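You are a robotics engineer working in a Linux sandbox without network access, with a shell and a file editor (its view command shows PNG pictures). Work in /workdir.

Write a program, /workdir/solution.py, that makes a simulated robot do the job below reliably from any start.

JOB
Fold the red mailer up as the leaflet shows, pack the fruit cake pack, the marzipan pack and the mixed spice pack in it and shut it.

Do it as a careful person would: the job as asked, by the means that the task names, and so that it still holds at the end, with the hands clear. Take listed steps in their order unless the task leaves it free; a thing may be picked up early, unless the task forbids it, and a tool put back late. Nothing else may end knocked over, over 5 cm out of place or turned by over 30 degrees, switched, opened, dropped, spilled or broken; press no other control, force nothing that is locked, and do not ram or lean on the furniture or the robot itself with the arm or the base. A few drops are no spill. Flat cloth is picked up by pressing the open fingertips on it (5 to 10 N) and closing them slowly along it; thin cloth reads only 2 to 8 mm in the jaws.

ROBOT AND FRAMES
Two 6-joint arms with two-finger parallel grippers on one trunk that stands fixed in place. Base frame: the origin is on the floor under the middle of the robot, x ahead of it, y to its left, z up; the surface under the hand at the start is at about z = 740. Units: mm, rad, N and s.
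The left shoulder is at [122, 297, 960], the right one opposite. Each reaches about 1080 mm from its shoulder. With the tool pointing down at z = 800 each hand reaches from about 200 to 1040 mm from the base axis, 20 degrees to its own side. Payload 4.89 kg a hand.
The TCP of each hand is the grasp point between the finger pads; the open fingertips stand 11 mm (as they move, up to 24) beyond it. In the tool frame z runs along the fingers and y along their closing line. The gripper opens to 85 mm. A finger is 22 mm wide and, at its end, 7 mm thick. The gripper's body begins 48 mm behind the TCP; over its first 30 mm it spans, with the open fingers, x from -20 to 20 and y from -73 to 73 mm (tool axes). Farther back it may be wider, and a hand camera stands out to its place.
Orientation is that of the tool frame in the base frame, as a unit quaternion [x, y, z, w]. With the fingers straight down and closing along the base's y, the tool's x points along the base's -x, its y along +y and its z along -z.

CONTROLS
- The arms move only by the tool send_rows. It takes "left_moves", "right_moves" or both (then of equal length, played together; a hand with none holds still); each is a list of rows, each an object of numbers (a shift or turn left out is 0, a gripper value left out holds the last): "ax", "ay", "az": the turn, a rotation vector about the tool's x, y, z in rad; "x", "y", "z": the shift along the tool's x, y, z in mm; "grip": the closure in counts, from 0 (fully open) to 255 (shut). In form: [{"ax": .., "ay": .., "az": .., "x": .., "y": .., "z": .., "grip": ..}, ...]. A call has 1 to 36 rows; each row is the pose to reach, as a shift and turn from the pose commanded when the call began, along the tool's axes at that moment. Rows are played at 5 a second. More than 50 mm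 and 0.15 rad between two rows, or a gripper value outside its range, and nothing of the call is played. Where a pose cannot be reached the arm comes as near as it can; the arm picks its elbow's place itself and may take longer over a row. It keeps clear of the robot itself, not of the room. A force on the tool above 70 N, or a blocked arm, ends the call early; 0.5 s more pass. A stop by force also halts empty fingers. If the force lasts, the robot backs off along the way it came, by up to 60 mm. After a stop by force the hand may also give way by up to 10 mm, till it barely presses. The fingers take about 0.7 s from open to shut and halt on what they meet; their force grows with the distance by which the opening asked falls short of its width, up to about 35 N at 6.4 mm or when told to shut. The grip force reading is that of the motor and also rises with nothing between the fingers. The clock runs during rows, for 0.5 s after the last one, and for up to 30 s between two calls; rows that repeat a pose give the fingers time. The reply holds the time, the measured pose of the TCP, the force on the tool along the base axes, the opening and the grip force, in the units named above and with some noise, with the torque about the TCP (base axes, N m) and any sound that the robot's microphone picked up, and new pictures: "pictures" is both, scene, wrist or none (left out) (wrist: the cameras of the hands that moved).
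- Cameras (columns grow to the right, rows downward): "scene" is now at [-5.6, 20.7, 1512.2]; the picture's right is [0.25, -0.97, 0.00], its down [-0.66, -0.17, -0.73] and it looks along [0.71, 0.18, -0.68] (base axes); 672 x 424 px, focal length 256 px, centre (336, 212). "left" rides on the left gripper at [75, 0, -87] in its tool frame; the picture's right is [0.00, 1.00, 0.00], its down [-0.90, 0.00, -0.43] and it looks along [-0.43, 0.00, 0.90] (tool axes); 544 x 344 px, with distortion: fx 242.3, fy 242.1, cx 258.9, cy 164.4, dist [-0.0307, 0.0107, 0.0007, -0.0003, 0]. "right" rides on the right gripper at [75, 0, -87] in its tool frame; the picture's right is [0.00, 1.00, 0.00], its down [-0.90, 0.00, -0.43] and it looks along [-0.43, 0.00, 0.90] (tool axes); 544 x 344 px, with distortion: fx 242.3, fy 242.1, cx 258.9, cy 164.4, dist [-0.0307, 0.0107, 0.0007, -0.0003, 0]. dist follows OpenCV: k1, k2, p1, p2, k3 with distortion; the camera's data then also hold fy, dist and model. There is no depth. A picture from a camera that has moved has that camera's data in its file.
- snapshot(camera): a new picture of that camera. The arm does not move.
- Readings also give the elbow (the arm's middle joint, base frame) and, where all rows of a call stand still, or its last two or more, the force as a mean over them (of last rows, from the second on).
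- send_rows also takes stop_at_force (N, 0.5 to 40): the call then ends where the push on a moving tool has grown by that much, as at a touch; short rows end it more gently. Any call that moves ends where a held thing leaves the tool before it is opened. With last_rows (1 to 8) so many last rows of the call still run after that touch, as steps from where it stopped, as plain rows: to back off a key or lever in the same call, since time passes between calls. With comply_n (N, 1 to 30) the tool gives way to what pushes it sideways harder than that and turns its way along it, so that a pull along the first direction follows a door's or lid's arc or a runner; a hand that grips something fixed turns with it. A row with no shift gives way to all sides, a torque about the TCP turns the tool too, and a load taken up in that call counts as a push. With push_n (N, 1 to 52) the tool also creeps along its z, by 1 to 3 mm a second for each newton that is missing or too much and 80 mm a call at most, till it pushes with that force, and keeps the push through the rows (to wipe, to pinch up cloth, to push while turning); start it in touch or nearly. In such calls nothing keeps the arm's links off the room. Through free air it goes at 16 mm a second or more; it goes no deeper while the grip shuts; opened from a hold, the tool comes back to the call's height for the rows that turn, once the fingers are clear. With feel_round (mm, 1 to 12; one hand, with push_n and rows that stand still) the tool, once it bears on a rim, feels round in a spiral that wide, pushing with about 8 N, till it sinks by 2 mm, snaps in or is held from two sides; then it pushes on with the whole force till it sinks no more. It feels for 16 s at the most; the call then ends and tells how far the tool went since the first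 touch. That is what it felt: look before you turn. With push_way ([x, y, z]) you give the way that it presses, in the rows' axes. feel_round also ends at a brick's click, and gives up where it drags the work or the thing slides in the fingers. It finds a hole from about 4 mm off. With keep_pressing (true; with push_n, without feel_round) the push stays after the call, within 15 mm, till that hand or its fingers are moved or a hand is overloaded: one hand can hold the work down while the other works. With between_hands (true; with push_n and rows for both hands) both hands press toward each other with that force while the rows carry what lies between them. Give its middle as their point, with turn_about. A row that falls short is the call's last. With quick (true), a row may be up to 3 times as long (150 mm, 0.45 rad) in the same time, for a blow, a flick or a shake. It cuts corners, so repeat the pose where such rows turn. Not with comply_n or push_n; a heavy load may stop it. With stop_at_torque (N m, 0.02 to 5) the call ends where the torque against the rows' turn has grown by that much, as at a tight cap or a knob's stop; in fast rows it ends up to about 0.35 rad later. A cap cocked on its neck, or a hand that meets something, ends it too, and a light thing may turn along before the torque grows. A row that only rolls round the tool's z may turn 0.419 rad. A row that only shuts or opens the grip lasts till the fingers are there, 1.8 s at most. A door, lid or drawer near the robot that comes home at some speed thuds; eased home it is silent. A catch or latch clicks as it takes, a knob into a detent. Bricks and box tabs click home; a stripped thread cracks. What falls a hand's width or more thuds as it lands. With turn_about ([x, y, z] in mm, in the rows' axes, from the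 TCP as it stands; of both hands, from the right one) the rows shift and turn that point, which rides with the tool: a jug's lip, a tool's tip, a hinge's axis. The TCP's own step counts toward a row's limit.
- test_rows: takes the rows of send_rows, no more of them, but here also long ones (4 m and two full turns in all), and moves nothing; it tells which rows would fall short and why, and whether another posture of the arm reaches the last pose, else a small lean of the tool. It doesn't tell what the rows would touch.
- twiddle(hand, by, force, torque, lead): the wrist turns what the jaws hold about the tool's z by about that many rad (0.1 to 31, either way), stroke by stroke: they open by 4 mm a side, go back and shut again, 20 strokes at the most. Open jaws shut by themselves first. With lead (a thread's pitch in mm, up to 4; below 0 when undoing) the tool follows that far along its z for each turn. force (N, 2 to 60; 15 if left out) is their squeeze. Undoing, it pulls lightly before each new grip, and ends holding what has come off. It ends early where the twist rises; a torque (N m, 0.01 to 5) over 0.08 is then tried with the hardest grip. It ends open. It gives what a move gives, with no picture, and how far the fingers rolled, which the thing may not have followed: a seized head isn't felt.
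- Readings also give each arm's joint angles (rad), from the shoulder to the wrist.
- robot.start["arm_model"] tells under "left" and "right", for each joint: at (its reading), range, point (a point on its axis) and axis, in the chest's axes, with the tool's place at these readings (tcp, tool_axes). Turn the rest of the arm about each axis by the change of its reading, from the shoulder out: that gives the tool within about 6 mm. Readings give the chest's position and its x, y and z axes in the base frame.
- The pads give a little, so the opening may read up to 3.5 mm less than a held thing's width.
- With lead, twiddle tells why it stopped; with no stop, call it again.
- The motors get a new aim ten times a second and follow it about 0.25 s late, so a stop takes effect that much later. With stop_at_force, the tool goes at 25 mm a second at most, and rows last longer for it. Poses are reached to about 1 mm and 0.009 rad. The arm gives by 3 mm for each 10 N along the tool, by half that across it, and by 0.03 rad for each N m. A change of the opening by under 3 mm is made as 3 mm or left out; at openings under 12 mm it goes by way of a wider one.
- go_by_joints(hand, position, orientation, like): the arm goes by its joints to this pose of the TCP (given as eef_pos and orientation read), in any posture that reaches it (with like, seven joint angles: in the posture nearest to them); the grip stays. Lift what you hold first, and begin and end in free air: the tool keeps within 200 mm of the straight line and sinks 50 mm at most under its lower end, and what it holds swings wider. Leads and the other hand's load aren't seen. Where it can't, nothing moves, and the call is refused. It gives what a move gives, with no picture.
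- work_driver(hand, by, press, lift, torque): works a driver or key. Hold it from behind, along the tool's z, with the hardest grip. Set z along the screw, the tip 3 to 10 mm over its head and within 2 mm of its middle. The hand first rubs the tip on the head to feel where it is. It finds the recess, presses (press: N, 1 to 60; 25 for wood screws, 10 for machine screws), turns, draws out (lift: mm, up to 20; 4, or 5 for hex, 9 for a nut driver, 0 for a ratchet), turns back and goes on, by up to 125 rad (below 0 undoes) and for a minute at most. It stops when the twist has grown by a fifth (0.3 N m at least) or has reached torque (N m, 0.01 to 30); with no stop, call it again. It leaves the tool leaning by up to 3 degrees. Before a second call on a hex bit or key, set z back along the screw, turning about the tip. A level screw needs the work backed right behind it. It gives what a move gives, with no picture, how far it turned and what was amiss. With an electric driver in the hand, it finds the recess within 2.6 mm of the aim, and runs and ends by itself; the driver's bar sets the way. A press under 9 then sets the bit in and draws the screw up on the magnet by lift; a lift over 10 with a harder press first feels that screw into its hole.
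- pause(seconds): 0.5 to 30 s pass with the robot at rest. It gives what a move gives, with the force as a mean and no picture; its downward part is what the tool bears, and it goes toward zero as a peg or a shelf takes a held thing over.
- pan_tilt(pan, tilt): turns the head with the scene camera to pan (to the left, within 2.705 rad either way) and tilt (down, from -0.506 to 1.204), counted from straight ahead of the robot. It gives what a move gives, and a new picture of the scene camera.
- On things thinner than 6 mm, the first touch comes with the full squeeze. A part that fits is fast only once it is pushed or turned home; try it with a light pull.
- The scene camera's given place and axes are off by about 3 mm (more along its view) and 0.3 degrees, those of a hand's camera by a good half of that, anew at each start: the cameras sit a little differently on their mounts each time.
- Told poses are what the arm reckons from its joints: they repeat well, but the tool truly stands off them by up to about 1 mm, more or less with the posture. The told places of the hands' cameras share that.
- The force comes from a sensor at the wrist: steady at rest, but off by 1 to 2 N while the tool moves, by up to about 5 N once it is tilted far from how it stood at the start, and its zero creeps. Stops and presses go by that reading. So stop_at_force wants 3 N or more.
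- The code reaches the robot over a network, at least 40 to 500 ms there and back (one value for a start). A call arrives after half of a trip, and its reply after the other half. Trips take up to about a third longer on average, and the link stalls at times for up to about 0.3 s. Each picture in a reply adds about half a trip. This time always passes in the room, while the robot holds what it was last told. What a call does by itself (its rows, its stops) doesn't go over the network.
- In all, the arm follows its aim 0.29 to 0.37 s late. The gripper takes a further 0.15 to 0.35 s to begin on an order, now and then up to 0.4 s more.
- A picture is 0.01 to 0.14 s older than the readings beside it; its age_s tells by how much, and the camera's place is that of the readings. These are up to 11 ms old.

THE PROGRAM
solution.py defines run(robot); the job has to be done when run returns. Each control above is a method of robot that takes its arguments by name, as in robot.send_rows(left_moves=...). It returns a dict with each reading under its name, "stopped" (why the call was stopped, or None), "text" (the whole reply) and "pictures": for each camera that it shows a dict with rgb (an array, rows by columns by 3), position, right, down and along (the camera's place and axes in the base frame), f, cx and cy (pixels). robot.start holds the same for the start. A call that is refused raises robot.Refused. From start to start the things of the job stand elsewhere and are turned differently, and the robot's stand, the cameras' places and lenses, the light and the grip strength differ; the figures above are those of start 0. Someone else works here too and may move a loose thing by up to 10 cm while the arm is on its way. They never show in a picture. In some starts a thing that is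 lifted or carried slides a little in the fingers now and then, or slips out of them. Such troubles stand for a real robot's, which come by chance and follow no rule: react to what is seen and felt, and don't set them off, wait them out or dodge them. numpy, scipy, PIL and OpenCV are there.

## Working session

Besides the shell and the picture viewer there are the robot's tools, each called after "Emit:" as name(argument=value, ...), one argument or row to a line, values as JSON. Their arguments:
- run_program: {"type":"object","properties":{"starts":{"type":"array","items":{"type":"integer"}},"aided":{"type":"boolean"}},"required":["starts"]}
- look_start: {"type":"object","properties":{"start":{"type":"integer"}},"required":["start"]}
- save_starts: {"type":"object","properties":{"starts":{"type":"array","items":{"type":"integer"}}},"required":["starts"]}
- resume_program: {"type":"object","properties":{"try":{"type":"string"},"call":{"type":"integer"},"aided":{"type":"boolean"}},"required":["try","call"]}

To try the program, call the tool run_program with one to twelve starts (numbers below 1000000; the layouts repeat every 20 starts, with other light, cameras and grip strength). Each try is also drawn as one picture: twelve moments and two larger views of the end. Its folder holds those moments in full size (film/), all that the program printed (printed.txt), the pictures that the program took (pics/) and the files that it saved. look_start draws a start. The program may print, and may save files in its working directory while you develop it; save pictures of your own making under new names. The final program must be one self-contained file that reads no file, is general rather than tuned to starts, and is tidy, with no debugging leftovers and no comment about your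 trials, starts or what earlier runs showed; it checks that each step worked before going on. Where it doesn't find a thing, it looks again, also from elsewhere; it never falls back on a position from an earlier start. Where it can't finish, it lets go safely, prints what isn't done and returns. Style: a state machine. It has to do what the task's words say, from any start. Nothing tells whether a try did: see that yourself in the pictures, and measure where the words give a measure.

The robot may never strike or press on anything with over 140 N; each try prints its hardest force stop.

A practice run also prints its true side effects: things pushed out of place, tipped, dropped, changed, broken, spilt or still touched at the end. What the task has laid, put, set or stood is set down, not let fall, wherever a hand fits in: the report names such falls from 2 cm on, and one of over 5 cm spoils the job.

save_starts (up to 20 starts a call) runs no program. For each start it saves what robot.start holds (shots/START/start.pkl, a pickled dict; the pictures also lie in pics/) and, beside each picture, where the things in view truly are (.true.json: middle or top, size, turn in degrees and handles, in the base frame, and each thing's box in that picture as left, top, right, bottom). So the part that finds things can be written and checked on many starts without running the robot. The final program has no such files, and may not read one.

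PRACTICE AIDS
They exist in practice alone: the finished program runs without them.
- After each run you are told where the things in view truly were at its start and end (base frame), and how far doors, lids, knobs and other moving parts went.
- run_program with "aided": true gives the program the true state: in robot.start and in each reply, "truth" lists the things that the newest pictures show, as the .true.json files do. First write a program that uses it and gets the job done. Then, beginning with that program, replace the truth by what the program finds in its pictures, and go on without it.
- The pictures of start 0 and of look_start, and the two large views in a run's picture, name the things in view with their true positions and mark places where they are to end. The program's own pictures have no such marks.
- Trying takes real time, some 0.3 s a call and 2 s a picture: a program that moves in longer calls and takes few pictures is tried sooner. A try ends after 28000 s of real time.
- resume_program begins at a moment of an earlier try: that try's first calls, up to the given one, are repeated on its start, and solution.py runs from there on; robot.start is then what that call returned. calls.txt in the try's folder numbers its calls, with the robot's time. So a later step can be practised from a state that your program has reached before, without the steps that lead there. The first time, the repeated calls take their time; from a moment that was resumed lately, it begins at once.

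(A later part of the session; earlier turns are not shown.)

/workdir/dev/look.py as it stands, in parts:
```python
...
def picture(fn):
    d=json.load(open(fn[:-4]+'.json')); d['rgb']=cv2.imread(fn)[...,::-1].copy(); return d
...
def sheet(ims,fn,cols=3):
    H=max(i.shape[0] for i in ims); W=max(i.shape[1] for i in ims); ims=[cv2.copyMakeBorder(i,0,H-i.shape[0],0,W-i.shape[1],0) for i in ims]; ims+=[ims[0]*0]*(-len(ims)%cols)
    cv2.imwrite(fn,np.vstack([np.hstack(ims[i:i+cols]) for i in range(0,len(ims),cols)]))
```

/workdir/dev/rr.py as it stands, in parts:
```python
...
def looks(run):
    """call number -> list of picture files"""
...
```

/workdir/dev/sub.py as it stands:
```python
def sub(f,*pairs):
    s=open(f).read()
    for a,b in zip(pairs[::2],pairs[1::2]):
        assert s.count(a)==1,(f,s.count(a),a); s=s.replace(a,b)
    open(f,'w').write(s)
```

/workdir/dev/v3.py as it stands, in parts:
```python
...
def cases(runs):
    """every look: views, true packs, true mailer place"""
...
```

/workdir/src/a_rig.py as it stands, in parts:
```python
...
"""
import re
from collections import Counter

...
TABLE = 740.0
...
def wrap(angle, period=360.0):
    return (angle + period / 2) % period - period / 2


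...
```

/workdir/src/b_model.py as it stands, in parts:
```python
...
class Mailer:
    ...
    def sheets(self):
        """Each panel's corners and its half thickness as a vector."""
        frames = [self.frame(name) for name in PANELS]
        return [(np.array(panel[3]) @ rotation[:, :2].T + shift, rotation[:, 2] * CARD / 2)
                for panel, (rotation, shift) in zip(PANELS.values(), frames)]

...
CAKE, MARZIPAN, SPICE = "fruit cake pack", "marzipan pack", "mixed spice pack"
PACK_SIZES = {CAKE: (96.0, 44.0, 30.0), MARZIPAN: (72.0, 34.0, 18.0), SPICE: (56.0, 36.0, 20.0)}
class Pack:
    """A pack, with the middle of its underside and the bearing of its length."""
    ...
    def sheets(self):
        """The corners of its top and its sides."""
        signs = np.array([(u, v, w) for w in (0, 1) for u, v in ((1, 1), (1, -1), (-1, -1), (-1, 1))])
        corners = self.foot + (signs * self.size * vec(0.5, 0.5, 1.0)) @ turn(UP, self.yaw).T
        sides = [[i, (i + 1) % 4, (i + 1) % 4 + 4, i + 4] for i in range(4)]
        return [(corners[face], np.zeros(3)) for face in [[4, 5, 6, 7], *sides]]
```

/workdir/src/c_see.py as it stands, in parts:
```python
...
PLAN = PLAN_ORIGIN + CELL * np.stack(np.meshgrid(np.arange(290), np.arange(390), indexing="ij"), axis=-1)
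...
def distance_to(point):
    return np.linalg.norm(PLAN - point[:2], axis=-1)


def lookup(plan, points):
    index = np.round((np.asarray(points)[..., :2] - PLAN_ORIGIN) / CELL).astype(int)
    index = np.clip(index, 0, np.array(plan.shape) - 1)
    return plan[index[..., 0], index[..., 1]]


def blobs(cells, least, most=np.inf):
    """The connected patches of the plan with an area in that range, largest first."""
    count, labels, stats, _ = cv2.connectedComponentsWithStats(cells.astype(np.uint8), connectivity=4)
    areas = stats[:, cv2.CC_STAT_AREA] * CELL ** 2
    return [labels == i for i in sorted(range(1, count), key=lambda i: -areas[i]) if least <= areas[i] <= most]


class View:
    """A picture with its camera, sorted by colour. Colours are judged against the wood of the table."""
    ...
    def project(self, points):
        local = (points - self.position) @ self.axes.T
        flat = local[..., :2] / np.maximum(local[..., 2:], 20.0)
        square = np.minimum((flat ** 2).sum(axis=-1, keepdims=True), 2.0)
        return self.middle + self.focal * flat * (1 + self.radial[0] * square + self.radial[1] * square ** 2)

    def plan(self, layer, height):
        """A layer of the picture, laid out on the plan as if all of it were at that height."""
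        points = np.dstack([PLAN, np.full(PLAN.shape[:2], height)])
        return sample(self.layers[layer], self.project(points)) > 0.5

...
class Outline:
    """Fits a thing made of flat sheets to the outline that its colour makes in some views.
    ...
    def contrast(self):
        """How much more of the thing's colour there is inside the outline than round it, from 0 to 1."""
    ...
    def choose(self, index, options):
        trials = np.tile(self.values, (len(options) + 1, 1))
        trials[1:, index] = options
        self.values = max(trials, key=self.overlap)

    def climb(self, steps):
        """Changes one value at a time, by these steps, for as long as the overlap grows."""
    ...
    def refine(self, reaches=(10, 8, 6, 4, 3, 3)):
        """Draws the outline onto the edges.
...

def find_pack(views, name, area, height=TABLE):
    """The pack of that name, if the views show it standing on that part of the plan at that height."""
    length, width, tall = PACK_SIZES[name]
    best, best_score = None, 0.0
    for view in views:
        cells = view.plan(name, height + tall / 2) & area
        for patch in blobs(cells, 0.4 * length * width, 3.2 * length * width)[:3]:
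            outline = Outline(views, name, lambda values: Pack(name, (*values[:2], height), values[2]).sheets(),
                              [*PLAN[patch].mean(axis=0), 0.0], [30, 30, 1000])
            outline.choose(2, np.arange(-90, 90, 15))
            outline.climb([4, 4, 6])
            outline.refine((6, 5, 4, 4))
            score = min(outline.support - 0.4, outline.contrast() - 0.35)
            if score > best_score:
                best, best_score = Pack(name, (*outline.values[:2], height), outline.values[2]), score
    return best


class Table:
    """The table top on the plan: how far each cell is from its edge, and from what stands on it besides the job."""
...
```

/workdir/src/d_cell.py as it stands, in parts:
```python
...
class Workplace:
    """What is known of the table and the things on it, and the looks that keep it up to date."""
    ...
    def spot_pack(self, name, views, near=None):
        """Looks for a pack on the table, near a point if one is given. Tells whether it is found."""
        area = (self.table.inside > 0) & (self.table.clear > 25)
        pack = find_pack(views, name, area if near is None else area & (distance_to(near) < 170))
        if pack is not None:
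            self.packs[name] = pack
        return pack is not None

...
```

```bash
cd /workdir; for s in 4 13 8 15; do echo "--- $s"; awk '/== inner_walls/{c++} c==1' runs/050_start$s/trace.txt | cut -c1-175 | sed 's/lock\/roll_side//; s/inner_walls\///' | head -44; done
```

```text
--- 4
== inner_walls after call 162
163 511s square_walls L14 w80 z80    
164 513s square_walls L4 w80 z55    
165 514s square_walls L3 p10 w82/1.8 z48 l[0,0,7] back=68 front=71  
166 520s square_walls L3 p18 w72/4.1 z33 l[-1,-1,17] back=92 front=92 lid=-47  
167 526s  R21 w60 z90 l[-1,0,18]   
168 529s  R10 w60 z114 l[-1,0,17] Rinner=26 Rtop=3 Router=87  
169 535s  R25 w19/3.0 z28 l[0,0,17] r[0,2,5] Rinner=131 Router=90 Rtop=33 Rbe=90  
170 537s  R8 w10/29.2 z22 l[-2,2,18] Rinner=125 Rtop=53  ['row 3 (right hand): held thing left tool']
171 539s  R7 w9/27.2 z22 l[2,0,18] r[-1,-6,5] mail(735 121 741 -79) Rinner=122 Rtop=58  
172 543s  R6 w10/8.8 z22 l[1,1,19]   
173 545s  R7 p52 w10/8.5 z15 l[0,2,18] r[-5,-5,50] Rinner=111 Rtop=69  
174 548s  R9 w10/8.9 z14 l[1,2,18] r[-7,-5,60] Rinner=109 Rtop=71  
175 550s  R6 w26 z19 l[1,2,17] Rinner=107 Rtop=62  
176 552s  R8 w9/36.8 z17 l[1,2,17] Rinner=118  
177 555s  R6 w9/9.0 z16 l[1,2,17]   
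178 557s  R7 p52 w10/9.3 z14 l[3,2,18] r[-2,-5,52] Rinner=111 Rtop=69  
179 560s  R9 w10/9.3 z14 l[4,2,18] r[-2,-5,61]   
180 562s  R6 w26 z20 l[1,0,17] Rinner=107 Rtop=62  
181 564s  R8 w9/37.0 z21 l[1,1,17] Rinner=118  
182 567s  R6 w9/8.4 z22 l[1,1,17] Rinner=120 Rtop=60  
183 569s  R7 p52 w9/9.5 z15 l[1,2,17] r[-3,-5,50] Rinner=111 Rtop=69  
184 572s  R9 w10/9.2 z14 l[0,2,18] r[-3,-5,59]   
185 574s  R6 w26 z20 l[-1,0,18] Rinner=107 Rtop=62  
186 576s  R8 w9/36.7 z17 l[0,0,18] Rinner=118  
187 579s  R6 w9/8.4 z16 l[0,0,17]   
188 581s  R7 p52 w10/9.5 z14 l[1,2,17] r[-4,-4,52] Rinner=110 Rtop=70  
189 584s  R9 w10/9.3 z14 l[1,2,18] r[-4,-4,62]   
190 586s  R6 w26 z18 l[-2,2,18] Rinner=108 Rtop=61  
191 588s  R8 w9/37.0 z19 l[-1,2,18] Rinner=119  
192 591s  R6 w9/8.3 z19 l[-1,2,18]   
193 594s  R7 p52 w10/11.2 z12 l[-1,2,19] r[-1,-6,49] Rinner=89 Rtop=91  ['heard: click, click']
194 596s  R4 p15 w10/37.3 z12 l[-1,2,18] r[-3,-2,15]   
195 597s inner_walls L2 w66 z101 r[8,1,23]   ['row 2 (left hand): held thing left tool']
196 598s inner_walls L2 w66 z113 r[2,-3,26] Rtop=93  
197 602s observe/look L15 pics w85 z281  Rinner=87 lid=-29  
   fit True [-2.   4.6] 0.3 {'Lfe': (99, 92)} 0.1s 
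198 608s  L21 w60 z89 r[1,-4,30] mail(731 120 742 -79) Rtop=94 front=91  
199 610s  L10 w60 z113 r[2,-1,4] mail(729 119 742 -79) Linner=24 Ltop=5 Louter=85  
200 617s  L25 w19/3.0 z26 r[-7,-1,16] mail(724 121 742 -79) Lbe=90 Linner=130 Louter=90 Ltop=34 Lfe=90  ['row 25 (left hand): held thing left tool']
201 618s  L2 w19/3.3 z25 r[-9,-1,21]   ['row 2 (left hand): held thing left tool']
202 620s  L2 w19/1.3 z26 r[9,4,21]   ['row 2 (left hand): held thing left tool']
203 621s  L2 w19/2.8 z25 l[0,-5,0] r[0,5,3] Ltop=36  
204 623s  L8 w9/37.1 z21 r[-2,2,17] mail(722 121 741 -79) Linner=122 Ltop=58  
--- 13
== inner_walls after call 181
182 596s square_walls L12 w80 z80    
183 598s square_walls L4 w80 z55    
184 600s square_walls L3 p10 w81/1.9 z48 l[0,0,6] front=70 back=70  
185 607s square_walls L3 p18 w72/3.5 z30 l[-3,-3,18] front=92 back=92 lid=-38  
186 613s  R22 w60 z89 l[-3,-2,18]   
187 616s  R10 w60 z113 l[-3,-2,18] Rinner=25 Rtop=3 Router=87  
188 623s  R25 w19/3.9 z27 l[-2,0,17] r[2,2,5] Rinner=131 Router=90 Rtop=33 Rbe=90 Rfe=90  
189 625s  R8 w9/21.0 z23 l[-2,0,16] r[-2,-1,7] Rinner=123 Rtop=56  
190 629s  R6 w9/10.5 z22 l[-2,-1,17]   
191 632s  R7 p52 w10/11.0 z15 l[-2,0,18] r[-3,-7,51] Rinner=111 Rtop=69  
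192 635s  R9 w10/10.8 z14 l[-2,1,17] r[-2,-8,61] Rinner=109 Rtop=71  
193 637s  R6 w26/1.1 z22 l[-3,-2,18] Rtop=61  
194 640s  R8 w9/25.9 z17 l[-3,-1,18] r[0,-4,3] Rinner=119  
195 642s  R6 w9/7.0 z17 l[-3,-1,18]   
196 645s  R7 p52 w10/15.5 z15 l[0,1,17] r[-2,-5,53] Rinner=111 Rtop=69  
197 648s  R9 w10/16.1 z14 l[-2,1,18] r[-3,-6,62]   
198 650s  R6 w26/1.2 z21 l[-3,-1,18] Rinner=108 Rtop=61  
199 652s  R8 w9/25.8 z21 l[-3,0,18] mail(625 200 741 -79) Rinner=118  
200 655s  R6 w9/15.7 z22 l[-2,0,18] Rtop=60  
201 658s  R7 p52 w10/9.7 z14 l[-2,-2,18] r[-3,-10,50] Rinner=111 Rtop=69  
202 661s  R9 w10/9.6 z14 l[-1,-1,17] r[-4,-12,60] Rinner=109 Rtop=71  
203 663s  R6 w26 z22 l[-2,1,18] Rinner=107 Rtop=60  
204 666s  R8 w9/26.2 z17 l[-2,1,18] Rinner=119  
205 668s  R6 w9/16.7 z16 l[-2,0,18]   
206 671s  R7 p52 w10/17.1 z15 l[0,1,17] r[-3,-6,52] Rinner=111 Rtop=69  
207 674s  R9 w10/9.5 z11 l[-3,1,18] r[-2,-5,58] Rinner=86 Rtop=94  ['heard: click, click']
208 676s  R4 p15 w10/26.1 z12 l[-5,0,19] r[0,0,14]   
209 677s inner_walls L2 w67 z98 r[-3,-3,14]   ['row 2 (left hand): held thing left tool']
210 680s inner_walls L2 w66 z110 r[4,0,15]   
211 683s observe/look L13 pics w85 z280 r[2,-1,16] lid=-29  
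   fit True [-3.7 -0.1] 0.1 {'Rtop': (90, 95), 'Rinner': (90, 86), 'Lfe': (97, 93), 'Lbe': (98, 93)} 0.1s 
212 690s  L21 w60 z90 l[-2,0,-5] r[0,-1,15]   
213 693s  L10 w60 z113 l[-2,1,-4] r[2,-1,14] Linner=26 Ltop=3 Louter=85  
214 699s  L25 w19/2.7 z26 l[-1,-5,0] r[-4,0,15] mail(625 202 742 -78) Linner=130 Louter=91 Lbe=90 Ltop=37 Lfe=90  
215 702s  L8 w9/25.8 z21 l[-2,-5,0] r[2,4,16] Linner=121 Ltop=58  
216 705s  L6 w9/13.2 z21 l[0,-2,-5] r[1,3,16]   
217 707s  L7 p52 w10/14.2 z11 l[0,0,50] r[2,4,13] Linner=87 Ltop=93  ['heard: click, click']
218 714s  L4 p15 w10/14.0 z11 l[0,-4,15] r[0,3,16]   
219 716s release L4 w36 z12 l[-3,-1,12] r[-1,3,13]   
220 717s release L3 w36 z98 l[-1,0,-5] r[-3,0,15]   
221 719s release R4 w36 z12 l[-1,0,-5] r[1,1,12]   
222 721s release R3 w36 z98 l[-2,0,-5] mail(625 200 741 -79)  
223 728s observe/look LR25 pics w85 z280    
--- 8
== inner_walls after call 183
184 610s square_walls L12 w80 z80    
185 612s square_walls L4 w80 z55    
186 613s square_walls L3 p10 w82/1.6 z49 l[-1,0,7] front=70 back=68  
187 619s square_walls L3 p18 w75/3.4 z32 l[-1,-1,17] r[-4,-2,1] back=92 front=92 lid=-41  
188 625s  R21 w60 z89 l[-1,-1,16]   
189 628s  R10 w60 z113 l[-1,-1,16] Rinner=24 Rtop=3 Router=87  
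190 634s  R25 w19/2.4 z27 l[-3,0,18] Rinner=130 Router=90 Rtop=34 Rbe=90  ['row 25 (right hand): held thing left tool']
191 636s  R2 w18/1.6 z26 l[-2,0,17] mail(643 184 741 -79)  
192 638s  R8 w9/24.1 z22 l[-2,0,17] Rinner=122 Rtop=57  
193 642s  R6 w10/10.3 z22 l[-1,-1,17]   
194 645s  R7 p52 w10/4.7 z13 l[-1,-1,17] r[-6,-7,49] Rinner=109 Rtop=70  
195 647s  R9 w10/6.8 z13 l[-1,2,16] r[-6,-8,58]   
196 650s  R6 w26 z20 l[0,1,16] Rtop=61 back=90  
197 652s  R8 w9/23.5 z17 l[-2,2,17] Rinner=119 back=88  
198 656s  R6 w9/4.9 z17 l[-2,1,19]   
199 658s  R7 p52 w10/6.0 z12 l[-2,-1,18] Rinner=86 Rtop=94  ['heard: click, click', 'row 7 (right hand): held thing left tool']
200 659s  R2 p52 w10/5.5 z12 l[-1,0,18] r[-5,-3,13]   
201 661s  R4 p15 w10/23.8 z12 l[0,0,16] r[-6,-4,12]   
202 663s inner_walls L2 w67 z97 r[-5,-4,12] mail(645 184 742 -78) Lfe=94  ['row 2 (left hand): held thing left tool']
203 664s inner_walls L2 w67 z106 r[8,-1,22]   
204 668s observe/look L14 pics w85 z279 r[7,0,17] front=89 lid=-28 Louter=48  
   fit True [0.7 0.3] -0.7 {'Rtop': (90, 94), 'Lfe': (100, 94), 'Ltop?': (0, 4)} 0.1s 
205 674s  L21 w60 z89 r[-2,-6,28] mail(643 184 742 -78)  
206 677s  L10 w60 z113 r[5,0,8] mail(641 184 742 -79) Linner=24 Ltop=7 Louter=86  
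207 683s  L25 w22 z24 r[-5,-6,22] mail(639 183 742 -79) Linner=130 Lbe=90 Louter=90 Ltop=35 Lfe=90  
208 686s  L8 w9/23.8 z20 l[-4,4,5] r[0,-2,15] Linner=122 Ltop=57  
209 689s  L6 w9/9.9 z20 r[0,-1,16]   
210 692s  L7 p52 w10/11.9 z14 l[-3,3,50] r[2,0,14] Linner=89 Ltop=91  ['heard: click, click']
211 698s  L4 p15 w10/10.9 z13 l[-3,1,14] r[0,-2,16]   
212 700s release L4 w36 z14 l[-3,0,10] r[4,-3,19]   
213 702s release L3 w36 z103 r[8,-3,22]   
214 704s release R4 w36 z13 r[3,-1,12]   
215 706s release R3 w36 z96 r[0,-2,-5] mail(636 183 741 -79)  
216 712s observe/look LR24 pics w85 z280 r[-4,-2,1]   
   fit True [1.3 0.8] 0.4 {'Rinner': (90, 86)} 0.1s 
--- 15
== inner_walls after call 158
159 478s square_walls L12 w80 z80    
160 479s square_walls L4 w80 z55    
161 481s square_walls L3 p10 w82/2.1 z48 l[1,1,6] back=67 front=69  
162 487s square_walls L3 p18 w88/1.5 z27 l[-1,-1,17] back=87 front=90 lid=-40  
163 492s  R21 w60 z89 l[0,-1,18]   
164 495s  R10 w60 z113 l[0,0,17] Rinner=23 Rtop=5 Router=87  
165 501s  R25 w20/4.0 z28 l[-1,2,18] r[0,2,7] Rinner=133 Rtop=29 Router=90  
166 503s  R8 w9/16.2 z23 l[-1,1,16] r[-2,-5,8] Rinner=121 Rbe=90 Rtop=58  
167 506s  R6 w10/7.9 z22 l[-2,0,17]   
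168 509s  R7 p52 w10/13.5 z12 l[1,1,16] r[-7,-4,49] Rinner=86 Rtop=95 Rfe=90  ['heard: click, click']
169 510s  R4 p15 w10/12.8 z12 l[0,-1,17] r[-3,0,16]   
170 512s inner_walls L2 w68 z97 r[-3,-1,14]   ['row 2 (left hand): held thing left tool']
171 513s inner_walls L2 w66 z108 r[-4,-1,16]   
172 516s observe/look L14 pics w85 z280 r[-4,0,14] lid=-29  
   fit True [-0.6  2.1] 0.5 {'Rtop': (90, 95), 'Rinner': (90, 86), 'Lfe': (99, 93), 'Linner?': (18, 22)} 0.1s 
173 522s  L21 w60 z89 r[-3,0,14]   
174 525s  L10 w60 z114 r[-3,0,14] mail(663 164 743 -79 1) Linner=26 Ltop=3 Louter=86  
175 531s  L25 w19/3.0 z26 r[-2,1,16] Linner=130 Louter=90 Ltop=34 Lbe=90 Lfe=90  ['row 25 (left hand): held thing left tool']
176 532s  L2 w19/2.6 z26 r[0,1,16] mail(663 164 741 -79)  
177 535s  L8 w9/20.8 z20 r[-1,1,15] Linner=121 Ltop=58  
178 537s  L6 w9/8.5 z19 r[-1,1,16]   
179 539s  L7 p52 w10/8.9 z11 l[-3,2,50] r[1,3,14] Linner=86 Ltop=94 back=89  ['heard: click, click']
180 541s  L4 p15 w10/20.2 z11 l[-2,0,14] r[0,1,16]   
181 542s release L4 w36 z12 l[0,-1,10] r[-1,1,15]   
182 545s release L3 w36 z99 r[-1,0,17]   
183 546s release R4 w36 z12 r[-1,1,12]   
184 548s release R3 w36 z98    
185 553s observe/look LR24 pics w85 z280    
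   fit True [-0.7  1.4] 0.3 {'Rinner': (90, 86)} 0.1s 
```

```bash
cd /workdir; cat dev/v3.py; cat dev/look.py; cat dev/sub.py dev/res.sh dev/mk.sh; grep -h 'take .6 w4' runs/050_*/trace.txt | awk '{print $5}' | tr '\n' ' '; echo; grep -h 'take .6 w3' runs/050_*/trace.txt | awk '{print $5}' | tr '\n' ' '; ls runs/050_start13 | grep -v 'fit_\|state_'
```

```text
exec(open('/workdir/dev/rr.py').read())
K={'cake':CAKE,'marz':MARZIPAN,'spic':SPICE}
def cases(runs):
    """every look: views, true packs, true mailer place"""
    for run in runs:
        tr=truths(run); k=int(run.split('start')[1])%20; T0={}
        for c in('scene','left','right'):
            for t in json.load(open(f'/workdir/shots/{k}/pics/000_{c}.true.json'))['things']: T0[t['name']]=t
        tags={int(l.split()[0]):l.split()[2] for l in open(f'/workdir/runs/{run}/trace.txt') if l[:1].isdigit()}
        for n,fs in looks(run).items():
            if n==0: continue
            P={}
            for s,name in K.items():
                v=tr[n].get(s) or (name in T0 and [*T0[name]['centre'],T0[name]['yaw']])
                if v: P[name]=Pack(name,vec(*v[:3])-UP*PACK_SIZES[name][2]/2,v[3])
            yield run,n,tags[n],fs,P,tr[n].get('mail')
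if __name__=='__main__':
    S={k:[] for k in('marz','spic','cake','ring','red')}; rng=np.random.default_rng(0)
    for run,n,tag,fs,P,m in cases([os.path.basename(d) for d in sorted(glob.glob('/workdir/runs/049_*'))]):
        if tag not in('take/look','overlook/look'): continue
        for f in fs:
            if 'scene' in f: continue
            p=picture(f); v=View(p); im=cv2.GaussianBlur(p['rgb'].astype('f4'),(0,0),.6)+4; g,b=np.log(im[...,1]/im[...,0]),np.log(im[...,2]/im[...,1])
            wood=(abs(g+.37)<.23)&(abs(b+.66)<.33)&(im.max(2)>70); g0,b0=np.median(g[wood]),np.median(b[wood])
            for s,name in K.items():
                if name not in P or np.linalg.norm(P[name].foot-v.position)>330: continue
                px=v.project(P[name].sheets()[0][0])
                if px.min()<0 or px[:,0].max()>544 or px[:,1].max()>230: continue
                top=paint(np.zeros(v.shape,'u1'),[px]); core=cv2.erode(top,disc(4))>0; ring=(cv2.dilate(top,disc(40))>cv2.dilate(top,disc(22)))&(v.layers['robot']==0)
                for key,mask in((s,core),('red' if P[name].foot[2]>742 else 'ring',ring)):
                    a=np.c_[g[mask]-g0,b[mask]-b0]; S[key].append(a[rng.integers(len(a),size=250)])
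    im=np.full((800,1000,3),255,'u1')
    for x in np.arange(-2,1.6,.2): cv2.line(im,(int(600+x*350),0),(int(600+x*350),800),(0,0,0) if abs(x)<.01 else (220,)*3); cv2.line(im,(0,int(330-x*300)),(1000,int(330-x*300)),(0,0,0) if abs(x)<.01 else (220,)*3)
    for key,col in(('red',(0,0,255)),('ring',(30,90,160)),('marz',(0,210,230)),('spic',(0,160,0)),('cake',(255,0,0))):
        a=np.vstack(S[key]); print(key,len(S[key]))
        for g,b in a: cv2.circle(im,(int(600+g*350),int(330-b*300)),0,col,-1)
    cv2.imwrite('m.png',im)
exec(open('/workdir/dev/loc.py').read()); import json,os
np.set_printoptions(precision=1,suppress=True,linewidth=200)
def picture(fn):
    d=json.load(open(fn[:-4]+'.json')); d['rgb']=cv2.imread(fn)[...,::-1].copy(); return d
def draw(pic,view,things,crop=None,scale=1.5):
    im=cv2.resize(pic['rgb'][...,::-1],None,fx=scale,fy=scale,interpolation=cv2.INTER_CUBIC)
    for t,col in things:
        sh=t.sheets(); px=view.faces(sh)
        for p in np.split(px,np.cumsum([len(c) for c,_ in sh])[:-1]): cv2.polylines(im,[np.round(((np.clip(p,-3000,3000)+.5)*scale-.5)*16).astype('i4')],True,col,1,cv2.LINE_AA,4)
    if crop:
        c=(view.project(things[0][0].at(0,10,50))*scale).astype(int); im=cv2.copyMakeBorder(im,*[800]*4,0); c=np.clip(c,-400,1400)+800
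        im=im[c[1]-crop[1]//2:c[1]+crop[1]//2,c[0]-crop[0]//2:c[0]+crop[0]//2]
    return im
def sheet(ims,fn,cols=3):
    H=max(i.shape[0] for i in ims); W=max(i.shape[1] for i in ims); ims=[cv2.copyMakeBorder(i,0,H-i.shape[0],0,W-i.shape[1],0) for i in ims]; ims+=[ims[0]*0]*(-len(ims)%cols)
    cv2.imwrite(fn,np.vstack([np.hstack(ims[i:i+cols]) for i in range(0,len(ims),cols)]))
def sub(f,*pairs):
    s=open(f).read()
    for a,b in zip(pairs[::2],pairs[1::2]):
        assert s.count(a)==1,(f,s.count(a),a); s=s.replace(a,b)
    open(f,'w').write(s)
#!/bin/bash
# res.sh RUN CALL STATE [extra.py] : solution.py that resumes
cd /workdir; cat src/*.py dev/dbg.py $4 > solution.py
echo "RESUME = ($2, '$3', '$(base64 -w0 runs/$1/state_$2.pkl)')" >> solution.py
#!/bin/bash
# mk.sh file... : solution.py = sources + dev hooks + the given dev files
cd /workdir; cat src/*.py dev/dbg.py "$@" > solution.py
w44/4.2 w44/10.1 w44/8.1 w44/7.7 w44/7.6 w44/7.6 w44/4.8 w44/4.5 w44/12.3 w44/7.9 w44/9.8 w44/6.7 w44/9.9 w44/10.3 w44/5.7 
w34/5.6 w36/4.1 w36/5.3 w34/5.5 w34/9.1 w33 w36/8.3 w36/8.2 w34/9.0 w34/8.3 w36/7.9 w36/6.9 w34/7.1 w34/7.5 w36/6.6 w36/6.9 w36/7.3 w34/6.8 w34/4.6 w36/4.5 w36/5.7 w34/4.8 w34/9.8 w36/8.2 w36/10.9 w34/11.3 w34/7.4 w36/9.1 w36/6.6 w34/9.1 w34/6.4 w36/6.6 w36/6.1 w34/6.7 w36/7.4 w36/5.7 w34/6.8 w34/8.9 w36/6.9 w36/7.3 w34/5.1 w34/8.3 w34/8.2 w34/7.8 w36/7.5 w36/7.3 w34/10.1 w31 w34/5.6 w36/4.8 w36/4.9 w34/5.5 w34/5.8 w34/5.0 w34/5.3 w34/5.4 w34/5.6 calls.txt
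film
film.png
pics
printed.txt
solution.py
trace.txt
```

```bash
cd /workdir; cp -r src /tmp/src_050
python3 - <<'E'
exec(open('dev/sub.py').read())
sub('src/c_see.py',
'''    def plan(self, layer, height):''',
'''    def hiding(self, cells):
        """The same view, in which all but the wood counts as hidden where it is seen against these cells of the plan."""
        rows, columns = np.indices(self.shape)
        flat = (np.dstack([columns, rows]) - self.middle) / self.focal
        square = (flat ** 2).sum(axis=-1, keepdims=True)
        rays = np.dstack([flat / (1 + self.radial[0] * square + self.radial[1] * square ** 2), rows * 0 + 1]) @ self.axes
        ground = self.position + rays * (TABLE - self.position[2]) / np.minimum(rays[..., 2:], -0.01)
        hidden = lookup(cells, ground) * (1 - self.layers["wood"])
        view = copy.copy(self)
        view.layers = {name: layer * (1 - hidden) for name, layer in self.layers.items()}
        view.layers["robot"] += hidden
        return view

    def plan(self, layer, height):''')
sub('src/a_rig.py','import re\n','import copy\nimport re\n')
E
cat > dev/v7.py <<'E'
exec(open('/workdir/dev/v3.py').read().split("if __name__")[0])
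def table_of(run):
    f=sorted(glob.glob(f'/workdir/runs/{run}/state_*.pkl'),key=lambda x:int(x.split('_')[-1][:-4]))[1]; t=Table.__new__(Table); vars(t).update(pickle.loads(zlib.decompress(open(f,'rb').read()))['table']); return t
if __name__=='__main__':
  ims=[]
  for a in sys.argv[1:]:
    run,n,cam=a.split(','); n=int(n); t=table_of(run)
    f=[x for x in looks(run)[n] if cam in x][0]; p=picture(f); v=View(p).hiding((t.inside<12)|(t.clear<12))
    im=p['rgb'].astype('f4'); im[...,2]+=v.layers['robot']*90; im[...,1]+=v.layers[CAKE]*60; ims.append(np.clip(im,0,255).astype('u1')[...,::-1])
  sheet(ims,'m.png',2)
E
python3 dev/v7.py 050_start11,304,left 050_start15,276,right 050_start6,253,left 050_start11,305,left 2>&1 | tail -3;  python3 - <<'E'
exec(open('/workdir/dev/rr.py').read())
print(looks('050_start6')[253],looks('050_start18')[240],looks('050_start11')[29],looks('050_start10')[3])
E
```

```text
['/workdir/runs/050_start6/pics/289_left.png'] ['/workdir/runs/050_start18/pics/276_right.png'] ['/workdir/runs/050_start11/pics/041_right.png'] ['/workdir/runs/050_start10/pics/004_left.png']
```

View /workdir/m.png

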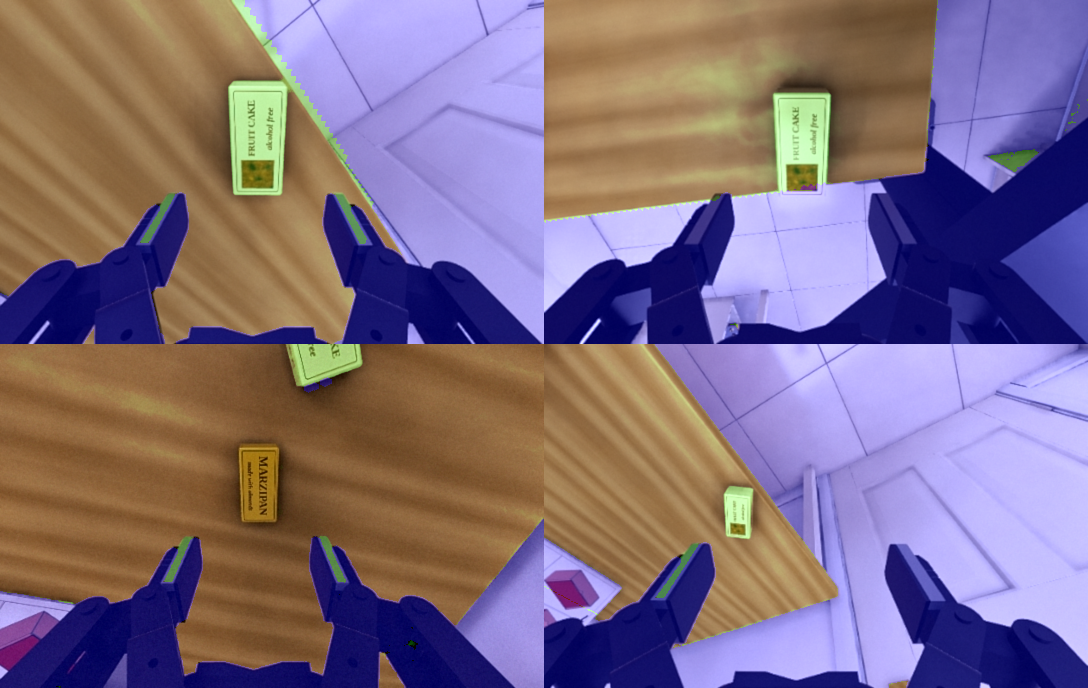

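```bash
cd /workdir; python3 - <<'E'
exec(open('dev/sub.py').read())
sub('src/c_see.py',
'''def find_pack(views, name, area, height=TABLE):
    """The pack of that name, if the views show it standing on that part of the plan at that height."""
    length, width, tall = PACK_SIZES[name]
    best, best_score = None, 0.0
    for view in views:
        cells = view.plan(name, height + tall / 2) & area
        for patch in blobs(cells, 0.4 * length * width, 3.2 * length * width)[:3]:
            outline = Outline(views, name, lambda values: Pack(name, (*values[:2], height), values[2]).sheets(),
                              [*PLAN[patch].mean(axis=0), 0.0], [30, 30, 1000])
            outline.choose(2, np.arange(-90, 90, 15))
            outline.climb([4, 4, 6])
            outline.refine((6, 5, 4, 4))
            score = min(outline.support - 0.4, outline.contrast() - 0.35)
            if score > best_score:
                best, best_score = Pack(name, (*outline.values[:2], height), outline.values[2]), score
    return best
''',
'''def find_pack(views, name, area, height=TABLE, likely=None):
    """The pack of that name, if the views show it standing on that part of the plan at that height."""
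    length, width, tall = PACK_SIZES[name]
    leads = [PLAN[patch].mean(axis=0) for view in views
             for patch in blobs(view.plan(name, height + tall / 2) & area, 0.4 * length * width, 3.2 * length * width)[:3]]
    best, best_score = None, 0.0
    for lead in leads if likely is None else [*leads, likely[:2]]:
        outline = Outline(views, name, lambda values: Pack(name, (*values[:2], height), values[2]).sheets(),
                          [*lead, 0.0], [30, 30, 1000])
        outline.choose(2, np.arange(-90, 90, 15))
        outline.climb([4, 4, 6])
        outline.refine((6, 5, 4, 4))
        score = min(outline.support - 0.4, outline.contrast() - 0.35)
        if score > best_score:
            best, best_score = Pack(name, (*outline.values[:2], height), outline.values[2]), score
    return best
''')
sub('src/d_cell.py',
'''        area = (self.table.inside > 0) & (self.table.clear > 25)
        pack = find_pack(views, name, area if near is None else area & (distance_to(near) < 170))
''',
'''        area = (self.table.inside > 0) & (self.table.clear > 25)
        if name == CAKE:    # the floor and the leaflet are as pale as it is
            views = [view.hiding((self.table.inside < 30) | (self.table.clear < 15)) for view in views]
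        pack = find_pack(views, name, area if near is None else area & (distance_to(near) < 170), likely=near)
''')
E
cat > dev/v8.py <<'E'
exec(open('/workdir/dev/v7.py').read().split("if __name__")[0])
runs=[os.path.basename(d) for a in sys.argv[1:] for d in sorted(glob.glob(f'/workdir/runs/{a}*'))]; E={}; bad=[]; W={}; rng=np.random.default_rng(0)
for run,n,tag,fs,P,m in cases(runs):
    if tag not in('take/look','search/look','observe/look') or CAKE not in P: continue
    if run not in W: W[run]=Workplace.__new__(Workplace); W[run].table=table_of(run); W[run].packs={}
    w=W[run]; t=P[CAKE]; name=CAKE
    if t.foot[2]>742 or (tag=='observe/look' and n>60): continue
    pics=[picture(f) for f in fs]
    if tag=='take/look' and (np.linalg.norm((t.foot-pics[0]['position'])[:2])>110): continue
    views=[View(p) for p in pics]
    if tag=='search/look' and not any(np.all(v.project(t.foot)>30)&np.all(v.project(t.foot)<(510,230)) for v in views): continue
    p=w.packs[name] if w.spot_pack(name,views,None if n<3 or tag=='search/look' else t.foot+rng.normal(0,5,3)) else None
    e=(np.linalg.norm(p.foot[:2]-t.foot[:2]),abs(wrap(p.yaw-t.yaw,180))) if p else (99,99)
    E.setdefault((tag,name),[]).append(e)
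    if e[0]>(5 if tag=='take/look' else 12) or e[1]>6: bad.append((run,n,tag,np.round(e),round(float(lookup(w.table.inside,t.sheets()[0][0]).min()))))
for k,v in sorted(E.items()): v=np.array(v); ok=v[:,0]<99; print(k,len(v),'miss',(~ok).sum(),ok.any() and ('mean',v[ok].mean(0),'max',v[ok].max(0)))
for b in bad[:25]: print(*b)
E
time python3 dev/v8.py 049 050
```

```text
Traceback (most recent call last):
  File "/workdir/dev/v8.py", line 1, in <module>
    exec(open('/workdir/dev/v7.py').read().split("if __name__")[0])
    ~~~~^^^^^^^^^^^^^^^^^^^^^^^^^^^^^^^^^^^^^^^^^^^^^^^^^^^^^^^^^^^
  File "<string>", line 1
    exec(open('/workdir/dev/v3.py').read().split("
                                                 ^
SyntaxError: unterminated string literal (detected at line 1)

real	0m0.041s
user	0m0.038s
sys	0m0.000s
```

```bash
cd /workdir; sed -i '1s/.*/exec(open("\/workdir\/dev\/v7.py").read().split("\\nif __name__")[0])/' dev/v8.py; time python3 dev/v8.py 049 050
```

```text
('observe/look', 'fruit cake pack') 129 miss 1 ('mean', array([5.6, 1. ]), 'max', array([20.4, 13.3]))
('search/look', 'fruit cake pack') 16 miss 0 ('mean', array([6.5, 2.5]), 'max', array([19.9, 14.4]))
('take/look', 'fruit cake pack') 31 miss 0 ('mean', array([2.6, 0.5]), 'max', array([4.2, 2.5]))
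049_start12 13 observe/look [14.  0.] 195
049_start12 26 observe/look [14.  1.] 195
049_start12 38 observe/look [14.  0.] 195
049_start12 41 observe/look [18.  1.] 195
049_start12 55 observe/look [14.  1.] 195
049_start16 35 observe/look [14.  0.] 130
049_start3 33 observe/look [1. 6.] 150
049_start7 247 search/look [17.  9.] 49
049_start7 260 search/look [17. 12.] 49
049_start7 273 search/look [20. 14.] 49
050_start10 47 observe/look [13.  1.] 90
050_start11 14 observe/look [20.  1.] 21
050_start11 26 observe/look [20.  1.] 21
050_start11 39 observe/look [20.  1.] 21
050_start11 46 observe/look [19.  1.] 21
050_start11 53 observe/look [20.  1.] 21
050_start11 60 observe/look [20.  1.] 21
050_start2 35 observe/look [99 99] 65
050_start6 36 observe/look [ 5. 13.] 95
real	0m58.881s
user	0m46.278s
sys	0m1.825s
```

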